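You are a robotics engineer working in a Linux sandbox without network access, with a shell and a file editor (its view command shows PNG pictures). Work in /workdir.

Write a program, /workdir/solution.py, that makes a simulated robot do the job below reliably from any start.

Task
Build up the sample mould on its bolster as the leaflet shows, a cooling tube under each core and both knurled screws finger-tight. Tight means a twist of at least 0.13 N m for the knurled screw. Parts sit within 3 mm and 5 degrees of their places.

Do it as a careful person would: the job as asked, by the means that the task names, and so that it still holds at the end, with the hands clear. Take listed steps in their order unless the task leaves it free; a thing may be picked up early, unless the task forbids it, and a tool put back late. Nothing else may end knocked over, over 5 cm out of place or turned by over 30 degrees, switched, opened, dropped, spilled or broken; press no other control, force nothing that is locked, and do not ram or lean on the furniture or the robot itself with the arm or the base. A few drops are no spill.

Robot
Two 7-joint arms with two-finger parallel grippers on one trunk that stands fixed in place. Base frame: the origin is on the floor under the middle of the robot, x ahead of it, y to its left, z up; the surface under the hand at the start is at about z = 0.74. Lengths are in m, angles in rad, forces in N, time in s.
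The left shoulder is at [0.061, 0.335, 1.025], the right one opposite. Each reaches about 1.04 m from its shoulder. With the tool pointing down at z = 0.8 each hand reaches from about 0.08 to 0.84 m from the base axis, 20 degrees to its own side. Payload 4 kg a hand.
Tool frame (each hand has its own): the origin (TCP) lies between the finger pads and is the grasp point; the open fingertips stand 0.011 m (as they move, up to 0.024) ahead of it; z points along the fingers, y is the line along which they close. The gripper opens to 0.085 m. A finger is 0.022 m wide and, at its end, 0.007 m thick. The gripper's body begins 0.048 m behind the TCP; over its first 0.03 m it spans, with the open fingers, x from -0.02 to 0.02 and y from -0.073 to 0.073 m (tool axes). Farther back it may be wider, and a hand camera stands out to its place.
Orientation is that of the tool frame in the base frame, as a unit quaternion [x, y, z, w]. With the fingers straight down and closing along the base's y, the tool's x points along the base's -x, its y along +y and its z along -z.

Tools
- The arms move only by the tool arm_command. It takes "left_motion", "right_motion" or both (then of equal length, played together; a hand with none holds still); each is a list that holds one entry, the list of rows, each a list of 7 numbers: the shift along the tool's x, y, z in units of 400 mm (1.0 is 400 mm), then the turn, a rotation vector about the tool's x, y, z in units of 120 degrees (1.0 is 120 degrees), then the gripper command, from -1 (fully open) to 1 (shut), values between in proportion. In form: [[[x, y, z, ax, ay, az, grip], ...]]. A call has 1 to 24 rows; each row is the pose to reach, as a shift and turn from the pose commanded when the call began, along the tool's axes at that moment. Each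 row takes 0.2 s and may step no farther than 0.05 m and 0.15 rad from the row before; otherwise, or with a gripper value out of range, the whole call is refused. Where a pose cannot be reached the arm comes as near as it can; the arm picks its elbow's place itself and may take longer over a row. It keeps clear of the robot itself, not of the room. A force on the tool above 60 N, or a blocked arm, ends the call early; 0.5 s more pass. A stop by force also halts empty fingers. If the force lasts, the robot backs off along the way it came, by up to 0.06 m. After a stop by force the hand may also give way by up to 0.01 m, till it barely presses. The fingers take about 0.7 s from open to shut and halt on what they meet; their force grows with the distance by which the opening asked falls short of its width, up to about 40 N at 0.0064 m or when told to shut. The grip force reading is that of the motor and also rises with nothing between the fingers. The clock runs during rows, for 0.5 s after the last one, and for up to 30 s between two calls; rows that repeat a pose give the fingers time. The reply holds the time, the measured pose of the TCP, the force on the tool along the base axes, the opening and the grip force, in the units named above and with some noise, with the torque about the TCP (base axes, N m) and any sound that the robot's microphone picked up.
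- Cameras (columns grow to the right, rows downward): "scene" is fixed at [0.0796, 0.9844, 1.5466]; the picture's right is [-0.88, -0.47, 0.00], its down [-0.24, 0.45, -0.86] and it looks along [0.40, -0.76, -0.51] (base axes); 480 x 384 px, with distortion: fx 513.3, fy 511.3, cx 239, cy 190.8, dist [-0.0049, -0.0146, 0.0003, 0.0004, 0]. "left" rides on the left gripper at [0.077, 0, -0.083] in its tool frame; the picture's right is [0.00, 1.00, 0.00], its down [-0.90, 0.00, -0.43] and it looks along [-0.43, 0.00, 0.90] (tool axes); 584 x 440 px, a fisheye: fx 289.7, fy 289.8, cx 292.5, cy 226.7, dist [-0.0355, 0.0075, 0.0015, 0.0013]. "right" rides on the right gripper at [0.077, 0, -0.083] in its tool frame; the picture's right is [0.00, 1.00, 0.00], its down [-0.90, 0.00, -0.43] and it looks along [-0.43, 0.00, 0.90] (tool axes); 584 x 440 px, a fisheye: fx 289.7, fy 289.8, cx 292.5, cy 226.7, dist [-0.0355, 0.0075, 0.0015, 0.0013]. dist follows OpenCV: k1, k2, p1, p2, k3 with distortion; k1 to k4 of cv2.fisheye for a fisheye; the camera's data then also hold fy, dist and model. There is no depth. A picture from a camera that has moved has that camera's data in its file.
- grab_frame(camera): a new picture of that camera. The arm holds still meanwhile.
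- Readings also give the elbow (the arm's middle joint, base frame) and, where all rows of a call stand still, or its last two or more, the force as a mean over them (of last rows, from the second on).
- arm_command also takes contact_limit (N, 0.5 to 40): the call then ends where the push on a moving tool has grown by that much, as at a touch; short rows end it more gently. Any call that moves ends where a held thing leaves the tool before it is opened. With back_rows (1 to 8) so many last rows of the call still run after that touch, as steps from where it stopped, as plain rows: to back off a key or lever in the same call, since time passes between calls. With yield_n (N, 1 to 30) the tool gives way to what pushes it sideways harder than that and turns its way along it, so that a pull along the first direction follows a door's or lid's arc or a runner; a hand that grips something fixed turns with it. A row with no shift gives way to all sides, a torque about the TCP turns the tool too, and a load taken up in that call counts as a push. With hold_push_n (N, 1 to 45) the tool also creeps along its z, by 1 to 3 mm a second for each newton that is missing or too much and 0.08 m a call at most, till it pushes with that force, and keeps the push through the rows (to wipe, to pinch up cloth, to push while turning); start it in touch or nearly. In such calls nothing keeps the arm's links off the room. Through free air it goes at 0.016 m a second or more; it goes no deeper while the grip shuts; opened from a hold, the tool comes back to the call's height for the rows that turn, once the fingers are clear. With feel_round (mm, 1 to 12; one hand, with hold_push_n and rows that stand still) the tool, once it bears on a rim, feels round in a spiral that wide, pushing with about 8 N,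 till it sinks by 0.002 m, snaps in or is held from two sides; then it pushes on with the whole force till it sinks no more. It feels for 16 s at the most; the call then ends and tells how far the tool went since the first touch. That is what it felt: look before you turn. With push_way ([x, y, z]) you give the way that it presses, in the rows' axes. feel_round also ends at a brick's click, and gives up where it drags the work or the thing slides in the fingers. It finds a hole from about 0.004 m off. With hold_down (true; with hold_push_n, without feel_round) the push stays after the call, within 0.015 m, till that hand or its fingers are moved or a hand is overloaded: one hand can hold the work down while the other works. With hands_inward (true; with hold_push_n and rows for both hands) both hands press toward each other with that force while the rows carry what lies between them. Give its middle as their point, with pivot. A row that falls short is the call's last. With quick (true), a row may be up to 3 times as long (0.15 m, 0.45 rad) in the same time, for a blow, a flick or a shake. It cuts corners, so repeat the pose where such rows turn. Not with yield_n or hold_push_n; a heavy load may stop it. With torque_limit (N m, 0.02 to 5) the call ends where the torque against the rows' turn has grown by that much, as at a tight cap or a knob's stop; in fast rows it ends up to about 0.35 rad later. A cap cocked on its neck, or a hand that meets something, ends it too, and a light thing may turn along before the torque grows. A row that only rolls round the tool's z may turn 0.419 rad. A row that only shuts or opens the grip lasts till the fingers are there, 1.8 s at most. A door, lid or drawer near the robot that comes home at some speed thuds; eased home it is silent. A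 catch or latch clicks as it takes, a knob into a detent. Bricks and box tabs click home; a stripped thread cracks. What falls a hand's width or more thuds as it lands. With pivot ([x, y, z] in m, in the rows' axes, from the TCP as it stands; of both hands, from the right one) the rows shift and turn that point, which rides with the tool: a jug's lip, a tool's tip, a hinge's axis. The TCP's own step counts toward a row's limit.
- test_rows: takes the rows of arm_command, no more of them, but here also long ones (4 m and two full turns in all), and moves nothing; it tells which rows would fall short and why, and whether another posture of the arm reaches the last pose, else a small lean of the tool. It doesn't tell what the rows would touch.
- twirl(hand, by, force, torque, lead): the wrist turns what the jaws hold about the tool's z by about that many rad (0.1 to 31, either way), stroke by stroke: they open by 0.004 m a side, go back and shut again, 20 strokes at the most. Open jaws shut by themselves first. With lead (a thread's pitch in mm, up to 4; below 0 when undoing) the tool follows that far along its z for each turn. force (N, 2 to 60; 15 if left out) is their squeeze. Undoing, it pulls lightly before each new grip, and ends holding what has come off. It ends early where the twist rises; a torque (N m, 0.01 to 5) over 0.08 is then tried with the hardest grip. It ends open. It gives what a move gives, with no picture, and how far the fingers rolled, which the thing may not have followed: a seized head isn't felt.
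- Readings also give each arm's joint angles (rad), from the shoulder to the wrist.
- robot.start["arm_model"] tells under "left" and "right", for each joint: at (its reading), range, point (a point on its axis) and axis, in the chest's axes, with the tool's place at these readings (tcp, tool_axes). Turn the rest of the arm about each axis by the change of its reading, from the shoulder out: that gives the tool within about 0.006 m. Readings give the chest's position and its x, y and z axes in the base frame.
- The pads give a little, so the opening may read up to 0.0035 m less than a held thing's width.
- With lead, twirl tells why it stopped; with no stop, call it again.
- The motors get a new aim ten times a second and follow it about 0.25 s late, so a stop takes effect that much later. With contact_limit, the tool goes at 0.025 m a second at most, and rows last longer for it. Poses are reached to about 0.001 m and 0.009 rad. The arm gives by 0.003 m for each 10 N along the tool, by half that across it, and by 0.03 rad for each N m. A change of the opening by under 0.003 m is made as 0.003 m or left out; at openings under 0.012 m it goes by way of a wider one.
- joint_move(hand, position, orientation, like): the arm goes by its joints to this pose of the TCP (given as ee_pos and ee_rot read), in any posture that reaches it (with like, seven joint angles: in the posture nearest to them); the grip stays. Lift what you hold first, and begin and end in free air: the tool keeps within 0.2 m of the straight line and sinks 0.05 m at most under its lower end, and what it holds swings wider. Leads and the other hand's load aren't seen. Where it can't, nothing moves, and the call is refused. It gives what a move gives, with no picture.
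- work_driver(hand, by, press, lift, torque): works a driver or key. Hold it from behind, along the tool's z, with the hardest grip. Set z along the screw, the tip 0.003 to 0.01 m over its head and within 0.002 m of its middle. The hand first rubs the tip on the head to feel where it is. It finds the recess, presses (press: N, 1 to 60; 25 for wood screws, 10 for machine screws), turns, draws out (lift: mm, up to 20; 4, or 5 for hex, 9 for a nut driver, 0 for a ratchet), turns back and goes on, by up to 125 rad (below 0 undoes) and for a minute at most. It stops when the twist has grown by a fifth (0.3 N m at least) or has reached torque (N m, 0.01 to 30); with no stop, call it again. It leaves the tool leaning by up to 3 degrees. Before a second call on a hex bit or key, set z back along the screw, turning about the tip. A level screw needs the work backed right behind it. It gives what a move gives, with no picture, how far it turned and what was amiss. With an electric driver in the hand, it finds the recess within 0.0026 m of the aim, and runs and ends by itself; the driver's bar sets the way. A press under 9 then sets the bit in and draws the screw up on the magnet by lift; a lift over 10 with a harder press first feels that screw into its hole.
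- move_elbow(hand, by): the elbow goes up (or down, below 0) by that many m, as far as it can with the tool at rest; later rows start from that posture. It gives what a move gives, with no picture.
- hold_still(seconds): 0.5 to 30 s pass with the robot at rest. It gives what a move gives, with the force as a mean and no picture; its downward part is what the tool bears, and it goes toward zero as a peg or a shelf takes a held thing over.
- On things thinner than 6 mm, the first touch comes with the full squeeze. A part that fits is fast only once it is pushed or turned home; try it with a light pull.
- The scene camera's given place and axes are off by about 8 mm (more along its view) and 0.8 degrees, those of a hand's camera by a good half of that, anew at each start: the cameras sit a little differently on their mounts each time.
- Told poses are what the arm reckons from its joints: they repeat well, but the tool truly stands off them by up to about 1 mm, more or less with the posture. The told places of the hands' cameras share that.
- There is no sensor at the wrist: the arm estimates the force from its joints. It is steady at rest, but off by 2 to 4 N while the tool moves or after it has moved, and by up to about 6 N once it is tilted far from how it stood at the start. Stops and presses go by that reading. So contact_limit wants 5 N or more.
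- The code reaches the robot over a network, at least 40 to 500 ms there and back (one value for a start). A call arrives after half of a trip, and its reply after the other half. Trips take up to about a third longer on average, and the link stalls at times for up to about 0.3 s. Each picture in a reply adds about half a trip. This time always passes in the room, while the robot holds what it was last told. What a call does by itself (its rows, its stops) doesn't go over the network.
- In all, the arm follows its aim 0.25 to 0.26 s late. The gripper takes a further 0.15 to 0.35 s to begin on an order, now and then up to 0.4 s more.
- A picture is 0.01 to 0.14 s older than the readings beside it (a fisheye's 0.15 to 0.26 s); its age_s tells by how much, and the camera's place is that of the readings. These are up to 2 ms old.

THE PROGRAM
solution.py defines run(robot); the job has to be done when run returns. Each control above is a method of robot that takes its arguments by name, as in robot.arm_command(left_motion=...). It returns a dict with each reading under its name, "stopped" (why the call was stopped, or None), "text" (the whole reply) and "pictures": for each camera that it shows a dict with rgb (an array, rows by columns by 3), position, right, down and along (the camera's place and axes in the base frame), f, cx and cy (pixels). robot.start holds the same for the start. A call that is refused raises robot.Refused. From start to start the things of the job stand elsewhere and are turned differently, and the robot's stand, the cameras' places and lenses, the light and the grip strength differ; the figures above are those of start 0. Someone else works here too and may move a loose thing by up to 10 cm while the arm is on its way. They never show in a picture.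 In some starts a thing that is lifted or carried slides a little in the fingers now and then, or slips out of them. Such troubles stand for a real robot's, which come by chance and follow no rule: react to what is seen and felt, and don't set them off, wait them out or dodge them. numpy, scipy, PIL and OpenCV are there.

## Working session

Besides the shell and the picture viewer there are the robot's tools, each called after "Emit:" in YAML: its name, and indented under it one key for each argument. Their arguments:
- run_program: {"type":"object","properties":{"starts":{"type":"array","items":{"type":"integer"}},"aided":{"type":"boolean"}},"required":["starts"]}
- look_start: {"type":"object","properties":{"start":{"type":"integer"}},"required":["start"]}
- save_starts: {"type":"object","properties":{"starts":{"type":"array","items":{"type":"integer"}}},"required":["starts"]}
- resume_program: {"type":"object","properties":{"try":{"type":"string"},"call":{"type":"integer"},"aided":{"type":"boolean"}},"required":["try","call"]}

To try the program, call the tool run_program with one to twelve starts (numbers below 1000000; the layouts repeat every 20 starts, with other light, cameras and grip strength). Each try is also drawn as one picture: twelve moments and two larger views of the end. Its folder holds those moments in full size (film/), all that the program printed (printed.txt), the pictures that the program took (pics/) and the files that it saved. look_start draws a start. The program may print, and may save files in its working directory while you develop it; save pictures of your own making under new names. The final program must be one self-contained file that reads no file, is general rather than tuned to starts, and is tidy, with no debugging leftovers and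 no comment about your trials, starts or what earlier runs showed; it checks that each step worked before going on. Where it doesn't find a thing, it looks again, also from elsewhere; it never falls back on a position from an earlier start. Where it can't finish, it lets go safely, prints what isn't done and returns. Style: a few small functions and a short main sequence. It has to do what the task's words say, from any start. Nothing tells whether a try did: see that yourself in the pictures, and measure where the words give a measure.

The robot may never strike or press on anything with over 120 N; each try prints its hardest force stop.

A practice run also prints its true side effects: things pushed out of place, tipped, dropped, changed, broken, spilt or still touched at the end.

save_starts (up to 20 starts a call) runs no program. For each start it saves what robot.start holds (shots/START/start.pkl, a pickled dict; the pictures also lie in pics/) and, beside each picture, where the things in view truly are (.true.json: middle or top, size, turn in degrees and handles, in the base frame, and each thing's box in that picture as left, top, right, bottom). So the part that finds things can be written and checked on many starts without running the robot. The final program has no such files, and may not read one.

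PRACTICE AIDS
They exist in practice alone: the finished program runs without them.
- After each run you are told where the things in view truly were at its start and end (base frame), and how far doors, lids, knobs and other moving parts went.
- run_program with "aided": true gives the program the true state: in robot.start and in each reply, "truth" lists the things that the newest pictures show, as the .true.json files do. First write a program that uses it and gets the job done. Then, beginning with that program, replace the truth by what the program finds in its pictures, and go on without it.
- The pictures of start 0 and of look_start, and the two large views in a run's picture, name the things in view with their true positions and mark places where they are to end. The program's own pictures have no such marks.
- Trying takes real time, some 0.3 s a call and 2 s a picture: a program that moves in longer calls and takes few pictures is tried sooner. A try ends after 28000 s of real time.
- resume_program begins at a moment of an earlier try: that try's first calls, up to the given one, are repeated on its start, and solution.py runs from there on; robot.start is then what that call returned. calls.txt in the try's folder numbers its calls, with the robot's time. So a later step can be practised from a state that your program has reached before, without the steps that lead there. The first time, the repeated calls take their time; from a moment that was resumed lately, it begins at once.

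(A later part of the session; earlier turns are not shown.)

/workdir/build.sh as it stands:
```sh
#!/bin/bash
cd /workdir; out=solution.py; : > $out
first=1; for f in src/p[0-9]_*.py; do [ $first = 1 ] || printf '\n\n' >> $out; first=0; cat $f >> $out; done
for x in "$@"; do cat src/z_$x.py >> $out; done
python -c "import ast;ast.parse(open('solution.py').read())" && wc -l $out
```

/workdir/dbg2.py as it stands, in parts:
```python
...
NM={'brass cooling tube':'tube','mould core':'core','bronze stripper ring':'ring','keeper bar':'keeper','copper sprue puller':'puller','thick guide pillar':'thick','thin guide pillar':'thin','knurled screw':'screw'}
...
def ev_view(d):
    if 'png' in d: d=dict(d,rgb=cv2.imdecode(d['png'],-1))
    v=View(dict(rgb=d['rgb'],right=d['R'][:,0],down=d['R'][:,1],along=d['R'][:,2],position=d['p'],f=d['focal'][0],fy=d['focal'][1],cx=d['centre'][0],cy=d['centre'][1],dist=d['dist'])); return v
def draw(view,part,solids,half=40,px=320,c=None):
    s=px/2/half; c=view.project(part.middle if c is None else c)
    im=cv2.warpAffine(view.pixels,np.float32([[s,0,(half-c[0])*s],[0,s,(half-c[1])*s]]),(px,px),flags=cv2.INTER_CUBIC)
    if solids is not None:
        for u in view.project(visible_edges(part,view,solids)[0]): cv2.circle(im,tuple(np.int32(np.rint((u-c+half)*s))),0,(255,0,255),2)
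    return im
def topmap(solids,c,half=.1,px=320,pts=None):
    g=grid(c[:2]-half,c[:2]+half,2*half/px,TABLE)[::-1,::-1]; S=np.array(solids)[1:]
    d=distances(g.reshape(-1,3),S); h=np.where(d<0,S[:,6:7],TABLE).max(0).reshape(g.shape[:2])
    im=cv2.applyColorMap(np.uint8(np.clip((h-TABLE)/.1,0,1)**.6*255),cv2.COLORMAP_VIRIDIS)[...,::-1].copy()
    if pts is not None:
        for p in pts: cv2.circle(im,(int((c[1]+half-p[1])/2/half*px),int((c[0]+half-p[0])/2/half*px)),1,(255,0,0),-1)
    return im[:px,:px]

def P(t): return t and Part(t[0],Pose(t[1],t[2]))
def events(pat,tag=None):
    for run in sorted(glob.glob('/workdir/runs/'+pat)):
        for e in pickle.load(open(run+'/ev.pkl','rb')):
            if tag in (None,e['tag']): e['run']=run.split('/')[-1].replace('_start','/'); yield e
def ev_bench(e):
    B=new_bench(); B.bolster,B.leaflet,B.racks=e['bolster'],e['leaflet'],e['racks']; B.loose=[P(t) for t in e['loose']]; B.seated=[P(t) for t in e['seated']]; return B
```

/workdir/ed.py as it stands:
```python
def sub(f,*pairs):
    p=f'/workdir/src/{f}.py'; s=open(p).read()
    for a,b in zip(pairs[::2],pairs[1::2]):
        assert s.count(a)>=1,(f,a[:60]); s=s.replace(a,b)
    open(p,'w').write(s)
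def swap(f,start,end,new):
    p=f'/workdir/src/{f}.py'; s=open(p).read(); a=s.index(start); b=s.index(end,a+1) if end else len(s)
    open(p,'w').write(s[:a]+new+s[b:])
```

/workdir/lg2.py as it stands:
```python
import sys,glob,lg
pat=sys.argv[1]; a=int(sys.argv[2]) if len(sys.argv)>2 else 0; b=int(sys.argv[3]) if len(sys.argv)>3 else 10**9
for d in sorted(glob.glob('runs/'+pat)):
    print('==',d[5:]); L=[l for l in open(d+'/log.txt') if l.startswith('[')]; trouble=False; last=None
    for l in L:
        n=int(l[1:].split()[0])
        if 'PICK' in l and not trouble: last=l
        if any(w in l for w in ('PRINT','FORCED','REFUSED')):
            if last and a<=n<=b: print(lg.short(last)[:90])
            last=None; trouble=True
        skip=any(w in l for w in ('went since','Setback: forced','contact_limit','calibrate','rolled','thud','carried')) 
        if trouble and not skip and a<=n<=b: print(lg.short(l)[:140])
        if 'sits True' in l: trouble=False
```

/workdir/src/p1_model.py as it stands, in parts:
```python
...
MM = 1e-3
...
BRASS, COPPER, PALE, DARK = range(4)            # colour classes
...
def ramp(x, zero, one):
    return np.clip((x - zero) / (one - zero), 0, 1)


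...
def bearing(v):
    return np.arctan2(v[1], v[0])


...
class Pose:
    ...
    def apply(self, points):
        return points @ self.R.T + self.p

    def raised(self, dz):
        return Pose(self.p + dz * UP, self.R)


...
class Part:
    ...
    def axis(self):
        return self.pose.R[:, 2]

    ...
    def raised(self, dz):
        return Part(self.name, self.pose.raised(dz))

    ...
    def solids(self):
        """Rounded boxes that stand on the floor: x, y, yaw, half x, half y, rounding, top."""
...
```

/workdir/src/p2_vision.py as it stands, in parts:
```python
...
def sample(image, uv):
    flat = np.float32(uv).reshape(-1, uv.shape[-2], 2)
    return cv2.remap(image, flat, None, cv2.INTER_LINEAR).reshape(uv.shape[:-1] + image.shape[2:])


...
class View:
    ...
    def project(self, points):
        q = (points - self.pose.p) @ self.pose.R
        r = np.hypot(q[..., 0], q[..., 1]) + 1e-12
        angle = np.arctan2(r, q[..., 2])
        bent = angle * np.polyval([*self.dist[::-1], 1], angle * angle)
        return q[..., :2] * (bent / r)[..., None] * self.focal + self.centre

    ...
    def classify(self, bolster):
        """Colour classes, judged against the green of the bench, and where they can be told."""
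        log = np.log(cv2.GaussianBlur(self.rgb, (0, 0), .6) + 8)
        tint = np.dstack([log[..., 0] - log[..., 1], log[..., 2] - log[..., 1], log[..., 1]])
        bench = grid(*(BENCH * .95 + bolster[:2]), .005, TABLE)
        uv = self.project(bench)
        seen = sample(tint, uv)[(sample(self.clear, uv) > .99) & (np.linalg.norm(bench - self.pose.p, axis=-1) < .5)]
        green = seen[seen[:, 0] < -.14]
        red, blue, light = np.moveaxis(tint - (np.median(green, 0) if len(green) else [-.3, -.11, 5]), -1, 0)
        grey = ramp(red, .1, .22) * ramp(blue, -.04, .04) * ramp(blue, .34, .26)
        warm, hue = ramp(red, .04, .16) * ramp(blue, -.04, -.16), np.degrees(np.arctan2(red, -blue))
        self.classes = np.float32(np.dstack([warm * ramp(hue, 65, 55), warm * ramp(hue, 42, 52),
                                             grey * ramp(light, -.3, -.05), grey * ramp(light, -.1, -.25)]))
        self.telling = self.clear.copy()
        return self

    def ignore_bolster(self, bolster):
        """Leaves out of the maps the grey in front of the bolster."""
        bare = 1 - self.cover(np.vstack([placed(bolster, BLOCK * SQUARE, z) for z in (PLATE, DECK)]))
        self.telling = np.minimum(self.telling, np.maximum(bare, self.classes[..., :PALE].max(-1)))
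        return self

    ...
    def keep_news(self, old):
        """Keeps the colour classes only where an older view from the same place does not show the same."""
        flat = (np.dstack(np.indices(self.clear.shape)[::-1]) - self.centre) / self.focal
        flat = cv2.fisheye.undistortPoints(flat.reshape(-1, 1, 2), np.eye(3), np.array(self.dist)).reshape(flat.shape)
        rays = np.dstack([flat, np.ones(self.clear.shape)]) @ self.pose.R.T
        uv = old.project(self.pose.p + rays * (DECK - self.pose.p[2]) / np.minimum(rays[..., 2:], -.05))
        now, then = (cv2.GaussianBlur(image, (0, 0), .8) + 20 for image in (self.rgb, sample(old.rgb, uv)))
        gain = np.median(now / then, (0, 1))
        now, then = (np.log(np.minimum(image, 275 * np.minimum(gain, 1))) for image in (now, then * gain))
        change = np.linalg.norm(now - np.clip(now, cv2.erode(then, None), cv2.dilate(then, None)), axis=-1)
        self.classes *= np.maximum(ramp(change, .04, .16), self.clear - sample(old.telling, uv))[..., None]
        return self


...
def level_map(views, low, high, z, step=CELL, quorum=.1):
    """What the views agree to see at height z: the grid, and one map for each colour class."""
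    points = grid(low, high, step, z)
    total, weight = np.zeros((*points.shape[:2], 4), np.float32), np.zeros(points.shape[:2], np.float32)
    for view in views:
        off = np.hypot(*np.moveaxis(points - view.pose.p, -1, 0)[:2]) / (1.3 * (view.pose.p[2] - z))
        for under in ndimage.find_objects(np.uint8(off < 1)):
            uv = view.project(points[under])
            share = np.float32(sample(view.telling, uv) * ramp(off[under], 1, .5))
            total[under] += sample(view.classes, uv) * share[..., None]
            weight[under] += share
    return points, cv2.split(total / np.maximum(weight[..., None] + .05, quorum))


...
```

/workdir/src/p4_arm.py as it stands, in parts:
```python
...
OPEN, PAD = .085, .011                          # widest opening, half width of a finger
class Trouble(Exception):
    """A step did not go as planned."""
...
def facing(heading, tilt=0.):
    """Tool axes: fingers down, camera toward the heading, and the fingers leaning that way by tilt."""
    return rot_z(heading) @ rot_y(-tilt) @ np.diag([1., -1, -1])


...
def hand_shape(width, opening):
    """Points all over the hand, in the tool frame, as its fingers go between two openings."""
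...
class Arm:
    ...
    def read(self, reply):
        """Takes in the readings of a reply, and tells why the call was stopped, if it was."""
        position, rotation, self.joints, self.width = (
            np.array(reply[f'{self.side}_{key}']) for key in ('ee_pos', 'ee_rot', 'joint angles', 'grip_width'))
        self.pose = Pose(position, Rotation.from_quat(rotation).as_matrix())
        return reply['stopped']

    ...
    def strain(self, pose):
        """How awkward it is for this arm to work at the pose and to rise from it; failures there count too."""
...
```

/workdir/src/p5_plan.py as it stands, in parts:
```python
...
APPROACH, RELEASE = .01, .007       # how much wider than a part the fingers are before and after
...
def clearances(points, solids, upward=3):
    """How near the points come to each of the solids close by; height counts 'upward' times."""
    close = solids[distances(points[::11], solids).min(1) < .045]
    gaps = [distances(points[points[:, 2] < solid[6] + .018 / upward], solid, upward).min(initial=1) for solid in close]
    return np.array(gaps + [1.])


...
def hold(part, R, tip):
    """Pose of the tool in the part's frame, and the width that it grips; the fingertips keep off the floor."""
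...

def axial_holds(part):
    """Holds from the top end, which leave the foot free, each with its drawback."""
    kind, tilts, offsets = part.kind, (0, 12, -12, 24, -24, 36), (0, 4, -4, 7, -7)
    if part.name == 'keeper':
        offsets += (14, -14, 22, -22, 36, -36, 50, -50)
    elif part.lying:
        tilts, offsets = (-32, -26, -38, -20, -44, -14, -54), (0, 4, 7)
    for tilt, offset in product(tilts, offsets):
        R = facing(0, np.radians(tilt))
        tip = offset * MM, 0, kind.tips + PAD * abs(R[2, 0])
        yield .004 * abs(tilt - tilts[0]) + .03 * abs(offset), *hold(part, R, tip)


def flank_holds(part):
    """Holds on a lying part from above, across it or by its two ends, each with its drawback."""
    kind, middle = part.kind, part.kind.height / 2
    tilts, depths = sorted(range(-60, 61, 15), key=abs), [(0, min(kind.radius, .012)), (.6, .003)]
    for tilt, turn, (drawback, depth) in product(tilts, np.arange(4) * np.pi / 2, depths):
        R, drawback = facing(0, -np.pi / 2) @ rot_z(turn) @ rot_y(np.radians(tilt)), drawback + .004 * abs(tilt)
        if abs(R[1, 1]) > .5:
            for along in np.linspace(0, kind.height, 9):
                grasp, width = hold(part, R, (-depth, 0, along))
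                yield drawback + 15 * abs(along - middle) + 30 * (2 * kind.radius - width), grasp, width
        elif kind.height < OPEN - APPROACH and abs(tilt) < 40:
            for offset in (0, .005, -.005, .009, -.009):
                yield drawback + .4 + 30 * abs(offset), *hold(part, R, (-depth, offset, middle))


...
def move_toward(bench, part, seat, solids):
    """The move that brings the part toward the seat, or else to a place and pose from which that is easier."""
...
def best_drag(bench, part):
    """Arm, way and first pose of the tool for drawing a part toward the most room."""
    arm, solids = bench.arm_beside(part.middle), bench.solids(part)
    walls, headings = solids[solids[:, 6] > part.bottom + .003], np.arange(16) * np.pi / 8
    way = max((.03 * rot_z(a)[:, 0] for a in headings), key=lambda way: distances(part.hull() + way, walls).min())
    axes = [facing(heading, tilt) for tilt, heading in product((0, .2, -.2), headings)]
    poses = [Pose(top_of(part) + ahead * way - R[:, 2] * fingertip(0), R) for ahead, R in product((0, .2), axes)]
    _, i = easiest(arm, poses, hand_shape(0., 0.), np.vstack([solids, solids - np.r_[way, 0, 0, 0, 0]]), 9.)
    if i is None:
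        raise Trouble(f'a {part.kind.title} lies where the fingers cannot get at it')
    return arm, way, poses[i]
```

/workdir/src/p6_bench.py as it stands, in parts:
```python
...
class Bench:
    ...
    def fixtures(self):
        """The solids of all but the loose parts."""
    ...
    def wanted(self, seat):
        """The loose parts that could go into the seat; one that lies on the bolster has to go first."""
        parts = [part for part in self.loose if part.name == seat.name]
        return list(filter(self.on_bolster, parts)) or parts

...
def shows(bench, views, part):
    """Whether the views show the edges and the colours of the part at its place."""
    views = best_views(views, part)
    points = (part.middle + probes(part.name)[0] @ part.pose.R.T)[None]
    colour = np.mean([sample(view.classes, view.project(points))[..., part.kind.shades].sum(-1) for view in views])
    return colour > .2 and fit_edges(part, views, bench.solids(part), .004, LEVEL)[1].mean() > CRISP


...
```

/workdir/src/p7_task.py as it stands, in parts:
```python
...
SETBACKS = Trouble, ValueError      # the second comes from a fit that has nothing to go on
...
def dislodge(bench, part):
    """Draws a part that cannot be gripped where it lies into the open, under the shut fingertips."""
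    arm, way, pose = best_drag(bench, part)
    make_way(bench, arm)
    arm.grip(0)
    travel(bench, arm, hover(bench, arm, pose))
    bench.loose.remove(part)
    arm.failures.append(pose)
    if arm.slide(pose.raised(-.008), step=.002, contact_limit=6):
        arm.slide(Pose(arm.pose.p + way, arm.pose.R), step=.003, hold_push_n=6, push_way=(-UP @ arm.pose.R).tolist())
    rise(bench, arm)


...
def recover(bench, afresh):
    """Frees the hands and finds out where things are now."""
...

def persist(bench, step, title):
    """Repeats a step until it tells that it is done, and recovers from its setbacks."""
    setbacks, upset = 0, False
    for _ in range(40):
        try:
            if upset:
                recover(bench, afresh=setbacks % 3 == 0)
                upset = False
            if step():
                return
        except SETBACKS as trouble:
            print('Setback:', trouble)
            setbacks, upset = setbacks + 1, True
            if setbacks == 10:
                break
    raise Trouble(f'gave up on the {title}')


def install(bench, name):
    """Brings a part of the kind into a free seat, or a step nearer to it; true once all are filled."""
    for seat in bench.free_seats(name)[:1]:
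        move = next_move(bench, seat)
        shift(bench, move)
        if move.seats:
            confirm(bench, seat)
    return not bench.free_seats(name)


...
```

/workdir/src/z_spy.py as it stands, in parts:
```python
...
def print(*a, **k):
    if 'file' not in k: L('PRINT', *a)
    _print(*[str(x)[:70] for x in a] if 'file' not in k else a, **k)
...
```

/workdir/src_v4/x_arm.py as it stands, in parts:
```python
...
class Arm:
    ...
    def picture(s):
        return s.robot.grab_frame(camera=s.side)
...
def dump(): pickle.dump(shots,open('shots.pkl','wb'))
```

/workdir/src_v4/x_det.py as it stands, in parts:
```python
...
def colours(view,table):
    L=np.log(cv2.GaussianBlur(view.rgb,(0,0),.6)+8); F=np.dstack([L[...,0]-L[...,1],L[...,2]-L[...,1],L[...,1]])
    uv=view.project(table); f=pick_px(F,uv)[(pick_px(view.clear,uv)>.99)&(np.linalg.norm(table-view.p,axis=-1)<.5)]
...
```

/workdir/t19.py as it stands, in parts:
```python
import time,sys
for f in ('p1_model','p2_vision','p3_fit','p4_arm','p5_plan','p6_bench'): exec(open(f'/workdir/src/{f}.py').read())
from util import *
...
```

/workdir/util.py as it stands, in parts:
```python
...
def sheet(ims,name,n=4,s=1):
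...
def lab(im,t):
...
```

Emit:
run_program:
  starts: [205,212,214,216,217]
  aided: true

```text
start 205: the program ran to its end; ended at 5198 s after 2291 calls; force stops 0; side effects: none; picture: runs/025_start205/film.png
truly, at the start (base frame, m): brass cooling tube middle [0.318, 0.142, 0.765], turned -57.0 degrees; mould core middle [0.528, 0.14, 0.766], turned -56.0 degrees; bronze stripper ring middle [0.459, -0.271, 0.746], turned 55.0 degrees; brass cooling tube middle [0.369, 0.482, 0.765], turned 103.0 degrees; mould core middle [0.42, 0.384, 0.766], turned 178.0 degrees; bronze stripper ring middle [0.536, -0.229, 0.746], turned -79.0 degrees; brass cooling tube middle [0.279, -0.064, 0.765], turned 103.0 degrees; mould core middle [0.551, 0.355, 0.766], turned -161.0 degrees; bronze stripper ring middle [0.55, -0.057, 0.746], turned -109.0 degrees; brass cooling tube middle [0.557, 0.433, 0.765], turned -64.0 degrees; mould core middle [0.363, 0.421, 0.766], turned 60.0 degrees; bronze stripper ring middle [0.316, -0.457, 0.746], turned 145.0 degrees; keeper bar middle [0.479, 0.24, 0.746], turned 160.0 degrees; keeper bar middle [0.417, -0.192, 0.746], turned -2.0 degrees; copper sprue puller middle [0.292, 0.084, 0.764], turned 130.0 degrees; thick guide pillar middle [0.555, -0.124, 0.784], turned 42.0 degrees
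truly, at the end (base frame, m): mould core middle [0.384, 0.076, 0.806], turned -88.0 degrees; bronze stripper ring middle [0.456, 0.076, 0.81], turned 87.0 degrees; mould core middle [0.456, -0.016, 0.806], turned 119.0 degrees; bronze stripper ring middle [0.384, -0.016, 0.81], turned 136.0 degrees; mould core middle [0.456, 0.076, 0.806], turned 138.0 degrees; bronze stripper ring middle [0.456, -0.016, 0.81], turned -81.0 degrees; mould core middle [0.384, -0.016, 0.806], turned -30.0 degrees; bronze stripper ring middle [0.384, 0.076, 0.81], turned -140.0 degrees; keeper bar middle [0.456, 0.031, 0.798], turned 90.0 degrees; keeper bar middle [0.384, 0.03, 0.798], turned -90.0 degrees; copper sprue puller middle [0.42, 0.03, 0.792], turned 101.0 degrees; thick guide pillar middle [0.468, 0.126, 0.812], turned 77.0 degrees; thin guide pillar middle [0.372, -0.066, 0.812], turned 63.0 degrees; knurled screw middle [0.456, 0.03, 0.8], turned 55.0 degrees; knurled screw middle [0.384, 0.03, 0.8], turned -84.0 degrees
Setback: forced drop
Setback: forced drop
Setback: forced drop
Setback: forced drop
Setback: forced drop
Setback: the cooling tube is not in the fingers
Setback: forced drop
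Setback: forced drop
Setback: forced drop
Setback: something has been moved
Setback: forced drop
Setback: no keeper bar was found where it could be gripped
Setback: forced drop
Setback: forced drop
Setback: something has been moved
Setback: forced drop
calls 2277 t 5198.1 cpu 400 MB 527

start 212: the program ran to its end; ended at 2081 s after 1001 calls; force stops 0; side effects: none; picture: runs/025_start212/film.png
truly, at the start (base frame, m): brass cooling tube middle [0.773, 0.064, 0.765], turned -160.0 degrees; mould core middle [0.638, 0.269, 0.766], turned -135.0 degrees; bronze stripper ring middle [0.798, -0.379, 0.746], turned -98.0 degrees; brass cooling tube middle [0.581, 0.267, 0.765], turned 70.0 degrees; mould core middle [0.624, 0.363, 0.766], turned -102.0 degrees; bronze stripper ring middle [0.616, -0.291, 0.746], turned -67.0 degrees; brass cooling tube middle [0.487, 0.102, 0.765], turned -139.0 degrees; mould core middle [0.55, 0.12, 0.766], turned 102.0 degrees; bronze stripper ring middle [0.485, -0.076, 0.746], turned -16.0 degrees; brass cooling tube middle [0.859, 0.202, 0.765], turned 74.0 degrees; mould core middle [0.464, 0.254, 0.766], turned -130.0 degrees; bronze stripper ring middle [0.724, -0.297, 0.746], turned -45.0 degrees; keeper bar middle [0.703, 0.286, 0.746], turned -87.0 degrees; keeper bar middle [0.706, -0.159, 0.746], turned 20.0 degrees; copper sprue puller middle [0.514, 0.035, 0.764], turned -8.0 degrees; thick guide pillar middle [0.648, -0.429, 0.784], turned 20.0 degrees
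truly, at the end (base frame, m): brass cooling tube middle [0.706, -0.016, 0.793], turned 160.0 degrees; mould core middle [0.638, 0.269, 0.766], turned -135.0 degrees; bronze stripper ring middle [0.798, -0.379, 0.746], turned -98.0 degrees; brass cooling tube middle [0.706, 0.076, 0.793], turned 41.0 degrees; mould core middle [0.75, 0.481, 0.766], turned -88.0 degrees; bronze stripper ring middle [0.616, -0.291, 0.746], turned -67.0 degrees; brass cooling tube middle [0.634, 0.076, 0.793], turned -179.0 degrees; mould core middle [0.55, 0.12, 0.766], turned 102.0 degrees; bronze stripper ring middle [0.485, -0.076, 0.746], turned -16.0 degrees; brass cooling tube middle [0.826, -0.023, 0.746], turned 23.0 degrees; mould core middle [0.464, 0.254, 0.766], turned -130.0 degrees; bronze stripper ring middle [0.724, -0.297, 0.746], turned -45.0 degrees; keeper bar middle [0.703, 0.286, 0.746], turned -87.0 degrees; keeper bar middle [0.706, -0.159, 0.746], turned 20.0 degrees; copper sprue puller middle [0.514, 0.035, 0.764], turned -8.0 degrees; thick guide pillar middle [0.648, -0.429, 0.784], turned 20.0 degrees
Setback: the bolster was not found
Setback: forced drop
Setback: forced drop
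Setback: forced drop
Setback: the arm found no clear way
Setback: forced drop
Setback: forced drop
Setback: forced drop
Setback: stopped in row 18 (left hand): the held thing left the tool; the comma
Setback: a cooling tube lies where the fingers cannot get at it
Setback: a cooling tube lies where the fingers cannot get at it
Stopped: gave up on the cooling tube
Not done: cooling tube, 1 of 4 not in place
Not done: sprue puller, 1 of 1 not in place
Not done: core, 4 of 4 not in place
Not done: keeper bar, 2 of 2 not in place
Not done: knurled screw, 2 of 2 not in place
Not done: stripper ring, 4 of 4 not in place
Not done: thick guide pillar, 1 of 1 not in place
Not done: thin guide pillar, 1 of 1 not in place
Not done: knurled screw, 2 of 2 not tight
calls 994 t 2081.0 cpu 250 MB 518

start 214: the program ran to its end; ended at 3642 s after 1935 calls; force stops 0; side effects: stripper on the floor; picture: runs/025_start214/film.png
truly, at the start (base frame, m): brass cooling tube middle [0.39, 0.287, 0.765], turned -27.0 degrees; mould core middle [0.464, 0.392, 0.766], turned 10.0 degrees; bronze stripper ring middle [0.611, -0.198, 0.746], turned 135.0 degrees; brass cooling tube middle [0.393, 0.348, 0.765], turned 149.0 degrees; mould core middle [0.297, 0.18, 0.766], turned -17.0 degrees; bronze stripper ring middle [0.31, -0.492, 0.746], turned 141.0 degrees; brass cooling tube middle [0.283, 0.368, 0.765], turned -111.0 degrees; mould core middle [0.409, 0.21, 0.766], turned 102.0 degrees; bronze stripper ring middle [0.426, -0.401, 0.746], turned -159.0 degrees; brass cooling tube middle [0.454, 0.343, 0.765], turned -121.0 degrees; mould core middle [0.676, 0.354, 0.766], turned 32.0 degrees; bronze stripper ring middle [0.543, -0.319, 0.746],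 turned -94.0 degrees; keeper bar middle [0.524, 0.268, 0.746], turned 2.0 degrees; keeper bar middle [0.329, -0.048, 0.746], turned -66.0 degrees; copper sprue puller middle [0.53, -0.149, 0.764], turned 157.0 degrees; thick guide pillar middle [0.68, -0.32, 0.784], turned -174.0 degrees
truly, at the end (base frame, m): mould core middle [0.506, 0.076, 0.806], turned -35.0 degrees; bronze stripper ring middle [0.506, -0.016, 0.81], turned -66.0 degrees; mould core middle [0.434, 0.076, 0.806], turned -63.0 degrees; bronze stripper ring middle [0.423, 0.045, 0.817], turned -154.0 degrees; mould core middle [0.434, -0.016, 0.806], turned -121.0 degrees; bronze stripper ring middle [-0.613, -0.803, 0.02], turned -2.0 degrees; mould core middle [0.506, -0.016, 0.806], turned -46.0 degrees; bronze stripper ring middle [0.506, 0.076, 0.81], turned -49.0 degrees; keeper bar middle [0.506, 0.03, 0.798], turned 91.0 degrees; keeper bar middle [0.434, 0.03, 0.798], turned -90.0 degrees; copper sprue puller middle [0.47, 0.03, 0.792], turned 179.0 degrees; thick guide pillar middle [0.68, -0.32, 0.784], turned -174.0 degrees; thin guide pillar middle [0.405, -0.224, 0.75], turned 142.0 degrees; knurled screw middle [0.434, 0.03, 0.8], turned -11.0 degrees; knurled screw middle [0.506, 0.03, 0.8], turned 87.0 degrees
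Setback: forced drop
Setback: forced drop
Setback: forced drop
Setback: forced drop
Setback: the arm found no clear way
Setback: forced drop
Setback: forced drop
Setback: forced drop
Setback: forced drop
Setback: forced drop
Setback: forced drop
Setback: forced drop
Setback: forced drop
Setback: forced drop
Setback: forced drop
Not done: stripper ring, 2 of 4 not in place
Not done: thick guide pillar, 1 of 1 not in place
Not done: thin guide pillar, 1 of 1 not in place
^^^^^^^^^^^^^^^^^^^^^^^^^^^^^
SystemError: too many surveys

calls 1918 t 3642.3 cpu 343 MB 542

start 216: the program ran to its end; ended at 4413 s after 2215 calls; force stops 0; side effects: keeper screw on the floor; picture: runs/025_start216/film.png
truly, at the start (base frame, m): brass cooling tube middle [0.549, 0.244, 0.765], turned 125.0 degrees; mould core middle [0.576, 0.166, 0.766], turned -16.0 degrees; bronze stripper ring middle [0.585, -0.33, 0.746], turned 104.0 degrees; brass cooling tube middle [0.446, 0.23, 0.746], turned -76.0 degrees; mould core middle [0.477, 0.195, 0.766], turned -52.0 degrees; bronze stripper ring middle [0.28, -0.23, 0.746], turned 26.0 degrees; brass cooling tube middle [0.662, 0.287, 0.765], turned 114.0 degrees; mould core middle [0.281, 0.269, 0.766], turned 79.0 degrees; bronze stripper ring middle [0.482, -0.302, 0.746], turned -85.0 degrees; brass cooling tube middle [0.617, 0.236, 0.765], turned -103.0 degrees; mould core middle [0.288, 0.175, 0.766], turned -11.0 degrees; bronze stripper ring middle [0.468, -0.393, 0.746], turned 164.0 degrees; keeper bar middle [0.329, 0.045, 0.746], turned -82.0 degrees; keeper bar middle [0.493, -0.221, 0.746], turned 3.0 degrees; copper sprue puller middle [0.304, -0.156, 0.764], turned 174.0 degrees; thick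 guide pillar middle [0.474, -0.465, 0.784], turned 153.0 degrees
truly, at the end (base frame, m): mould core middle [0.506, 0.026, 0.806], turned -32.0 degrees; bronze stripper ring middle [0.585, -0.33, 0.746], turned 104.0 degrees; mould core middle [0.506, -0.066, 0.806], turned -79.0 degrees; bronze stripper ring middle [0.28, -0.23, 0.746], turned 26.0 degrees; mould core middle [0.434, -0.066, 0.806], turned 90.0 degrees; bronze stripper ring middle [0.69, -0.488, 0.746], turned -100.0 degrees; mould core middle [0.434, 0.026, 0.806], turned -29.0 degrees; bronze stripper ring middle [0.468, -0.393, 0.746], turned 164.0 degrees; keeper bar middle [0.507, -0.019, 0.798], turned 90.0 degrees; keeper bar middle [0.434, -0.02, 0.798], turned -90.0 degrees; copper sprue puller middle [0.47, -0.02, 0.792], turned -139.0 degrees; thick guide pillar middle [0.474, -0.465, 0.784], turned 153.0 degrees; thin guide pillar middle [0.43, -0.32, 0.784], turned 165.0 degrees; knurled screw middle [0.658, -0.39, 0.75], turned 122.0 degrees; knurled screw middle [0.256, -0.245, 0.01], turned 94.0 degrees
Setback: forced drop
Setback: stopped in row 11 (left hand): the held thing left the tool; the comma
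Setback: forced drop
Setback: forced drop
Setback: forced drop
Setback: forced drop
Setback: forced drop
Setback: forced drop
Setback: the core is not in the fingers
Setback: forced drop
Setback: stopped in row 11 (left hand): the held thing left the tool; the comma
Setback: the core is not in the fingers
Setback: forced drop
Setback: forced drop
Setback: no keeper bar was found where it could be gripped
Setback: no keeper bar was found where it could be gripped
Setback: no keeper bar was found where it could be gripped
Setback: no keeper bar was found where it could be gripped
Setback: no keeper bar was found where it could be gripped
Setback: no keeper bar was found where it could be gripped
Setback: forced drop
Not done: knurled screw, 2 of 2 not in place
Not done: stripper ring, 4 of 4 not in place
Not done: thick guide pillar, 1 of 1 not in place
Not done: thin guide pillar, 1 of 1 not in place
Not done: knurled screw, 2 of 2 not tight
^^^^^^^^^^^^^^^^^^^^^^^^^^^^^
SystemError: too many surveys

calls 2201 t 4412.8 cpu 368 MB 553

start 217: the program ran to its end; ended at 2557 s after 1450 calls; force stops 0; side effects: none; picture: runs/025_start217/film.png
truly, at the start (base frame, m): brass cooling tube middle [0.56, 0.367, 0.765], turned 102.0 degrees; mould core middle [0.562, 0.464, 0.766], turned -144.0 degrees; bronze stripper ring middle [0.754, -0.265, 0.746], turned 43.0 degrees; brass cooling tube middle [0.784, 0.326, 0.765], turned -37.0 degrees; mould core middle [0.473, 0.107, 0.766], turned -12.0 degrees; bronze stripper ring middle [0.464, -0.007, 0.746], turned -70.0 degrees; brass cooling tube middle [0.529, 0.557, 0.765], turned 176.0 degrees; mould core middle [0.771, 0.372, 0.766], turned -137.0 degrees; bronze stripper ring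 middle [0.605, -0.303, 0.746], turned 118.0 degrees; brass cooling tube middle [0.616, 0.431, 0.765], turned -79.0 degrees; mould core middle [0.462, 0.52, 0.766], turned -172.0 degrees; bronze stripper ring middle [0.706, -0.396, 0.746], turned -75.0 degrees; keeper bar middle [0.669, 0.305, 0.746], turned -69.0 degrees; keeper bar middle [0.68, -0.125, 0.746], turned 14.0 degrees; copper sprue puller middle [0.419, -0.228, 0.764], turned 10.0 degrees; thick guide pillar middle [0.688, -0.236, 0.784], turned -95.0 degrees
truly, at the end (base frame, m): brass cooling tube middle [0.584, 0.034, 0.793], turned 11.0 degrees; mould core middle [0.701, 0.451, 0.754], turned -174.0 degrees; bronze stripper ring middle [0.754, -0.265, 0.746], turned 43.0 degrees; brass cooling tube middle [0.584, 0.126, 0.793], turned -67.0 degrees; mould core middle [0.473, 0.107, 0.766], turned -12.0 degrees; bronze stripper ring middle [0.464, -0.007, 0.746], turned -70.0 degrees; brass cooling tube middle [0.656, 0.126, 0.793], turned 131.0 degrees; mould core middle [0.771, 0.372, 0.766], turned -137.0 degrees; bronze stripper ring middle [0.605, -0.303, 0.746], turned 118.0 degrees; brass cooling tube middle [0.656, 0.034, 0.793], turned -94.0 degrees; mould core middle [0.462, 0.52, 0.766], turned -172.0 degrees; bronze stripper ring middle [0.706, -0.396, 0.746], turned -75.0 degrees; keeper bar middle [0.72, 0.293, 0.746], turned 0.0 degrees; keeper bar middle [0.68, -0.125, 0.746], turned 14.0 degrees; copper sprue puller middle [0.611, 0.157, 0.816], turned -93.0 degrees; thick guide pillar middle [0.688, -0.236, 0.784], turned -95.0 degrees
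Setback: the cooling tube is not in the fingers
Setback: forced drop
Setback: forced drop
Setback: forced drop
Setback: the sprue puller is not in the fingers
Setback: forced drop
Setback: the core is not in the fingers
Setback: no sprue puller was found where it could be gripped
Setback: forced drop
Setback: stopped (left hand): the held thing left the tool; the commanded pose 
Setback: forced drop
Setback: forced drop
Setback: the sprue puller is not in the fingers
Stopped: gave up on the sprue puller
Not done: sprue puller, 1 of 1 not in place
Not done: core, 4 of 4 not in place
Not done: keeper bar, 2 of 2 not in place
Not done: knurled screw, 2 of 2 not in place
Not done: stripper ring, 4 of 4 not in place
Not done: thick guide pillar, 1 of 1 not in place
Not done: thin guide pillar, 1 of 1 not in place
Not done: knurled screw, 2 of 2 not tight
calls 1442 t 2557.2 cpu 323 MB 513
```

```bash
cd /workdir; python lg2.py '025_start212' 790 1000 | cut -c1-130 | head -14; echo; grep -h "FORCED\|PICK\|VAULT" runs/025_start214/log.txt | tail -7 | cut -c1-120; echo; grep -h "FORCED\|PICK\|VAULT\|DRAG" runs/025_start216/log.txt | tail -11 | cut -c1-120; echo; python lg2.py '025_start217' 640 1450 | grep -v peaks | cut -c1-115 | head -34
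```

```text
== 025_start212
[840] peaks [[596 345 748] [688 325 892]]
[852] stray bench [tube] -> [] tube at [598 351 746] lean 92 0.77 err [0.7 1.1 0.1] tilt 93 cpu 6
[858] inspect core shift [0.2 -0.2 0] lean 0 [0.67 0.67] err [0.2 -0.3 -0.5] tilt 0
[858] PICK core left cost 0.05 at [619 362 788] tilt 12 head 0 -> [745 480 788] 12 15 w 25.5
[879] inspect tube shift [-2.3 1 0] lean 92 [0.73 0.76] err [0.4 1 0.1] tilt 93
[879] PICK tube left cost 0.32 at [605 380 766] tilt 48 head -110 -> [556 502 794] 44 75 w 10
[885] left hand would fall short: row 24 (row 24: joint 6 7 at its end (1 is at the shoulder); short by 0.003 m and 1.85 rad; anot
[885] no glide the arm cannot go there straight
[897] inspect tube shift [0 -0.8 0] lean 0 [0.79 0.8] err [-0.5 -0.2 0] tilt 0
[897] PICK tube left cost 0.01 at [550 480 793] tilt 0 head 15 -> [634 75.7 821] 0 -30 w 10
[918] sits True tube [-0.1 0.3 -3.2] [0.8 0.81] err [0.5 -0.3 0] tilt 0
[928] PRINT a cooling tube lies where the fingers cannot get at it
[983] survey MB 518 missing [] lying [(tube [827 -24 746]) (screw [467 -413 750]) (screw [833 -316 750])]

[1437 2835s] PICK ring right cost 0.38 at [427.7, -401.7, 764.1] tilt 0 head -15.0 -> [506.9, -15.3, 828.1] 0 45.0 w 40.
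[1443 2849s] FORCED DROP [496.0, -68.0, 873.0]
[1589 3094s] PICK ring right cost 0.39 at [612.0, -198.1, 764.1] tilt 0 head 15.0 -> [506.9, -15.3, 828.1] 0 75.0 w 40.0
[1595 3108s] FORCED DROP [564.0, -112.0, 873.0]
[1741 3341s] PICK ring right cost 0.42 at [571.0, -125.9, 764.1] tilt 0 head -30.0 -> [506.9, -15.3, 828.1] 0 105.0 w 40
[1773 3412s] PICK ring right cost 0.45 at [315.5, -494.5, 765.9] tilt 12 head -30.0 -> [438.2, 80.0, 829.9] 12 45.0 w 40
[1780 3432s] FORCED DROP [438.0, 80.0, 876.0]

[1612 3313s]     VAULT right [-0.4, 1.0, -1.2, 1.7, 0.6, 0.6, 0.7] [424.0, 56.0, 929.0]
[1629 3342s] PICK ring right cost 0.33 at [483.3, -303.4, 764.1] tilt 0 head 0.0 -> [690.6, -488.0, 764.1] 0 -15.0 w 40.
[1648 3381s] DRAG keeper right [11.5, -27.7, 0.0] [516.1, -194.4, 790.9] 0
[1738 3544s] DRAG keeper right [11.5, -27.7, 0.0] [520.8, -194.4, 790.9] 11
[1806 3654s] DRAG keeper right [11.5, -27.7, 0.0] [514.8, -193.0, 788.5] 0
[1898 3834s] DRAG keeper right [11.5, -27.7, 0.0] [520.8, -197.5, 789.9] 11
[1988 4003s] DRAG keeper right [11.5, -27.7, 0.0] [520.0, -199.0, 789.8] 11
[2056 4115s] DRAG keeper right [11.5, -27.7, 0.0] [512.7, -188.6, 788.9] 0
[2093 4212s] PICK keeper left cost 1.22 at [503.4, -206.0, 766.1] tilt 24 head 10.0 -> [434.6, -4.0, 846.1] 24 -90.0 w 4
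[2125 4279s] PICK screw right cost 0.48 at [314.3, -86.3, 766.9] tilt 58 head -61.0 -> [506.6, -36.9, 833.5] 32 -90.0 w 
[2131 4296s] FORCED DROP [399.0, -66.0, 893.0]

== 025_start217
[660] sits True tube [0.4 -0.8 -3.3] [0.73 0.73] err [-0.4 0.5 0] tilt 0
[666] PICK puller left cost 0.09 at [420 -228 793] tilt 0 head -60 -> [619 80.5 821] 0 -30
[672] FORCED DROP [611 66 897]
[673] l [611 66.2 897] w 0 | forced drop
[698] stray deck [puller] -> [] puller at [618 34 801] lean 90 0.73 err [1.2 0 0] tilt 91 cpu 7
[707] inspect puller shift [-0.6 -0.2 0] lean 90 [0.71 0.71] err [0.6 -0.1 0] tilt 91
[707] PICK puller left cost 0.46 at [617 33.9 817] tilt 0 head -179 -> [619 532 765] 0 43 w 18
[712] l [617 34.5 872] w 0 | the held thing left the tool
[712] width 0
[712] PRINT the sprue puller is not in the fingers
[737] stray deck [puller] -> [] puller at [617 36 801] lean 90 0.72 err [1.7 0.2 0] tilt 90 cpu 6
[746] inspect puller shift [-0.2 -0.1 0] lean 90 [0.75 0.74] err [1.5 0 0] tilt 90
[746] PICK puller left cost 0.47 at [616 36 817] tilt 0 head 5 -> [659 472 765] 0 170 w 18
[752] FORCED DROP [637 249 872]
[753] l [637 249 871] w 0 | forced drop
[813] survey MB 481 missing [] lying [(puller [534 356 749]) (screw [399 151 750]) (screw [752 -27 750])]
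[819] inspect core shift [0.1 -0.3 0] lean 0 [0.64 0.64] err [0.7 0.8 -0.5] tilt 0
[819] PICK core left cost 0.00 at [562 464 787] tilt 0 head 15 -> [659 532 787] 0 15 w 25.5
[824] l [562 464 893] w 0 | the held thing left the tool
[824] width 0
[824] PRINT the core is not in the fingers
[905] stray bench [core] -> [] core at [566 356 755] lean 95 0.58 err [0.1 -0 -0.2] tilt 95 cpu 9
[914] inspect core shift [0.1 -0.2 0] lean 95 [0.59 0.6] err [0.2 -0.2 -0.2] tilt 95
[914] PICK core left cost 0.81 at [566 354 765] tilt 5 head 1 -> [699 451 765] 5 7 w 51
[932] inspect keeper shift [0.3 -0.8 0] lean 0 [0.64 0.64] err [0.3 0.6 0] tilt 0
[932] PICK keeper left cost 0.35 at [669 305 763] tilt 0 head -70 -> [719 292 763] 0 0 w 44
[953] inspect puller shift [0.3 0.5 0.2] lean 91 [0.75 0.76] err [0.3 0.6 0.2] tilt 90
[953] DRAG puller left [30 0 0] [540 356 782] 0
[957] l feel [571 356 764] w 0 |
[958] PRINT no sprue puller was found where it could be gripped
[982] stray deck [puller] -> [puller] puller at [540 324 834] lean 0 0.36 cpu 4
[994] stray deck [puller] -> [puller] puller at [534 326 815] lean 0 0.35 cpu 5
[1062] stray bench [puller] -> [] puller at [542 354 749] lean 90 0.77 err [0.4 -0 0] tilt 90 cpu 5
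```

```bash
cd /workdir && export OMP_NUM_THREADS=1 OPENBLAS_NUM_THREADS=1; cat > u25.py <<'EOF'
exec(open('dbg2.py').read())
out=[]; ims=[]
for pat in ('025_start212','025_start216','025_start217','025_start205'):
    E=list(events(pat,'noplan')); keep=[E[-1]] if pat!='025_start216' else [E[1],E[-1]]
    for e in keep:
        B=ev_bench(e); seat=P(e['part']); p=B.wanted(seat)[0]
        ts=[t for t in e['truth'] if NM.get(t['name'])==p.name]; t=min(ts,key=lambda t:np.linalg.norm(t['centre']-p.middle)) if ts else {}
        print(e['run'],e['n'],p.name,(p.middle*1e3).round(),'axis',p.axis.round(2),'x',p.pose.R[:,0].round(2),'true',t.get('centre'),t.get('tilt'))
        ims.append(lab(topmap(B.solids(),p.middle,.13,250),e['run'])); out.append({k:e[k] for k in ('run','bolster','leaflet','racks','loose','seated','part')})
pickle.dump(out,open('/tmp/noplan.pkl','wb'))
for pat,n in (('025_start216',1648),('025_start205',0)):
    E=[e for e in events(pat,'inspect') if e['part'][0]=='keeper' and e['found'] and (e['n']==n or not n and P(e['found']).lying)]
    for e in E[:1]: ims+=[draw(ev_view(v),P(e['found']),ev_bench(e).fixtures(),130,250) for v in e['views'][:3]]
sheet(ims,'look',5)
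EOF
python u25.py
```

```text
025/212 993 tube [827. -23. 746.] axis [ 0.37 -0.93 -0.04] x [ 0.02 -0.04  1.  ] true [0.826, -0.023, 0.746] 93
025/216 1648 keeper [ 514. -189.  753.] axis [ 0.1  -0.33  0.94] x [0.96 0.29 0.  ] true [0.513, -0.188, 0.753] 21
025/216 2056 keeper [ 513. -189.  752.] axis [ 0.08 -0.29  0.95] x [0.96 0.27 0.01] true [0.513, -0.189, 0.753] 20
025/217 953 puller [534. 357. 749.] axis [-0.26 -0.97 -0.01] x [-0.   -0.01  1.  ] true [0.534, 0.356, 0.749] 90
025/205 1576 keeper [ 431. -148.  746.] axis [0. 0. 1.] x [ 1.   -0.02  0.  ] true [0.43, -0.146, 0.746] 0
```

View /workdir/v/look.png

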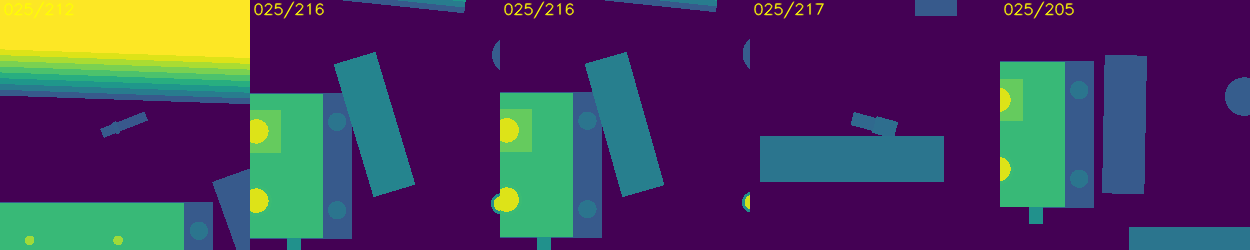

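```bash
cd /workdir && export OMP_NUM_THREADS=1 OPENBLAS_NUM_THREADS=1; python - <<'EOF'
from ed import *
swap('p5_plan','def axial_holds','def flank_holds','''def axial_holds(part):
    """Holds from the top end, which leave the foot free, each with its drawback."""
    kind, tilts, offsets = part.kind, (0, 12, -12, 24, -24, 36), (0, 4, -4, 7, -7)
    lifts = (0,) if kind.rests else (0, 4)      # a flat part that is propped up needs a shallower grip
    if part.name == 'keeper':
        offsets += (14, -14, 22, -22, 36, -36, 50, -50)
    elif part.lying:
        tilts, offsets = (-32, -26, -38, -20, -44, -14, -54), (0, 4, 7)
    for tilt, offset, lift in product(tilts, offsets, lifts):
        R = facing(0, np.radians(tilt))
        tip = offset * MM, 0, kind.tips + PAD * abs(R[2, 0]) + lift * MM
        yield .004 * abs(tilt - tilts[0]) + .03 * abs(offset) + .15 * lift, *hold(part, R, tip)


''')
sub('p5_plan','product((0, .2, -.2), headings)','product((0, .2, -.2, .45, .7), headings)')
sub('p7_task','pose.raised(-.008), step=.002','pose.raised(-.016), step=.002')
swap('p7_task','def persist','def install','''def persist(bench, step, title):
    """Repeats a step until it tells that it is done, and recovers from its setbacks."""
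    setbacks, upset = 0, False
    for _ in range(60):
        try:
            if upset:
                recover(bench, afresh=setbacks % 3 == 0)
            upset, seated = False, len(bench.seated)
            if step():
                return
            setbacks *= len(bench.seated) == seated
        except SETBACKS as trouble:
            print('Setback:', trouble)
            setbacks, upset = setbacks + 1, True
            if setbacks == 14:
                break
    raise Trouble(f'gave up on the {title}')


''')
sub('p7_task','''            setbacks *= len(bench.seated) == seated
''','''            if len(bench.seated) > seated:
                setbacks = 0
''')
EOF
cat > u26.py <<'EOF'
exec(open('dbg2.py').read())
for e in pickle.load(open('/tmp/noplan.pkl','rb')):
    B=ev_bench(e); seat=P(e['part']); p=B.wanted(seat)[0]; t0=time.time(); m=move_toward(B,p,seat,B.solids(p))
    try: d=best_drag(B,p); d=(d[0].side,d[1].round(3),round(np.degrees(np.arccos(-d[2].R[2,2]))))
    except Trouble as t: d=t
    print(e['run'],p.name,m and (round(m.cost,2),m.arm.side,m.seats,m.width),d,round(time.time()-t0))
    if p.name=='tube':
        S=B.solids(p); rows=[]
        for dr,g,w in flank_holds(p):
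            for a in B.arms:
                pk=p.pose@g
                if w and a.strain(pk)<9: rows.append((round(clearances(pk.apply(hand_shape(w,w+APPROACH)),S).min()*1e3,1),a.side,round(w*1e3),round(np.degrees(np.arccos(-pk.R[2,2]))),round(np.degrees(bearing(pk.R[:,0])))))
        print(len(rows),sorted(rows)[::-1][:5], B.leaflet)
EOF
python u26.py
```

```text
025/212 tube None ('right', array([-0.028,  0.011,  0.   ]), 26) 1
66 [(np.float64(-3.0), 'right', 50, 30, 20), (np.float64(-3.0), 'right', 50, 30, 20), (np.float64(-4.7), 'left', 10, 43, 111), (np.float64(-4.7), 'left', 10, 43, 111), (np.float64(-4.7), 'left', 10, 43, -69)] [ 0.85153085 -0.05400433 -0.03490659]
025/216 keeper (np.float64(1.12), 'right', True, 0.044) ('right', array([ 0.011, -0.028,  0.   ]), 0) 0
025/216 keeper (np.float64(1.07), 'right', True, 0.044) ('right', array([ 0.011, -0.028,  0.   ]), 0) 0
025/217 puller None ('left', array([0.03, 0.  , 0.  ]), 11) 2
025/205 keeper None ('right', array([ 0.011, -0.028,  0.   ]), 11) 1
```

```bash
cd /workdir && export OMP_NUM_THREADS=1 OPENBLAS_NUM_THREADS=1; grep -n "classes" src/p*.py | cut -c1-170; python - <<'EOF'
from ed import *
sub('p2_vision','''        self.classes = np.float32(np.dstack([warm * ramp(hue, 65, 55), warm * ramp(hue, 42, 52),
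                                             grey * ramp(light, -.3, -.05), grey * ramp(light, -.1, -.25)]))
''','''        self.classes = np.uint8(255 * np.dstack([warm * ramp(hue, 65, 55), warm * ramp(hue, 42, 52),
                                                 grey * ramp(light, -.3, -.05), grey * ramp(light, -.1, -.25)]))
''','''    def ignore_bolster(''','''    def colours(self, uv):
        """How much each colour class (0 to 1) shows at these places in the picture."""
        return sample(self.classes, uv) / np.float32(255)

    def ignore_bolster(''','''self.classes[..., :PALE].max(-1)))''','''self.classes[..., :PALE].max(-1) / np.float32(255)))''',
'''        self.classes *= np.maximum(ramp(change, .04, .16), self.clear - sample(old.telling, uv))[..., None]
''','''        news = np.maximum(ramp(change, .04, .16), self.clear - sample(old.telling, uv))
        self.classes = np.uint8(self.classes * news[..., None])
''','sample(view.classes, uv) * share','view.colours(uv) * share')
sub('p6_bench','sample(view.classes, view.project(points))','view.colours(view.project(points))')
EOF
awk 'length>120{print FILENAME":"FNR": "$0}' src/p[0-9]*.py; /usr/bin/time -f "%M KB" python t19.py 1 7 12 16 2>&1 || python t19.py 1 7 12 16; python t14.py 7 16 2>&1 | grep -v -i "warn\|B.loose"; ./build.sh spy
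```

```text
src/p1_model.py:9:from dataclasses import dataclass
src/p1_model.py:27:BRASS, COPPER, PALE, DARK = range(4)            # colour classes
src/p2_vision.py:70:        """Colour classes, judged against the green of the bench, and where they can be told."""
src/p2_vision.py:80:        self.classes = np.float32(np.dstack([warm * ramp(hue, 65, 55), warm * ramp(hue, 42, 52),
src/p2_vision.py:88:        self.telling = np.minimum(self.telling, np.maximum(bare, self.classes[..., :PALE].max(-1)))
src/p2_vision.py:98:        """Keeps the colour classes only where an older view from the same place does not show the same."""
src/p2_vision.py:107:        self.classes *= np.maximum(ramp(change, .04, .16), self.clear - sample(old.telling, uv))[..., None]
src/p2_vision.py:168:            total[under] += sample(view.classes, uv) * share[..., None]
src/p6_bench.py:358:    colour = np.mean([sample(view.classes, view.project(points))[..., part.kind.shades].sum(-1) for view in views])
bash: line 212: /usr/bin/time: No such file or directory
1 12 missing [] bad [('screw', True, 4)] 2
7 13 missing [] bad [] 2
12 12 missing [] bad [] 2
16 13 missing [] bad [] 2
7 12 keeper c0.7 t12 g1.6 w44 o0 | screw> c0.3 t0 g4.5 w20 | screw> c0.4 t0 g4.5 w20
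16 15 tube> c0.2 t58 g7.2 w10 | screw> c0.4 tnan g4.5 w20 | screw> c0.3 t0 g4.5 w20
1775 solution.py
```

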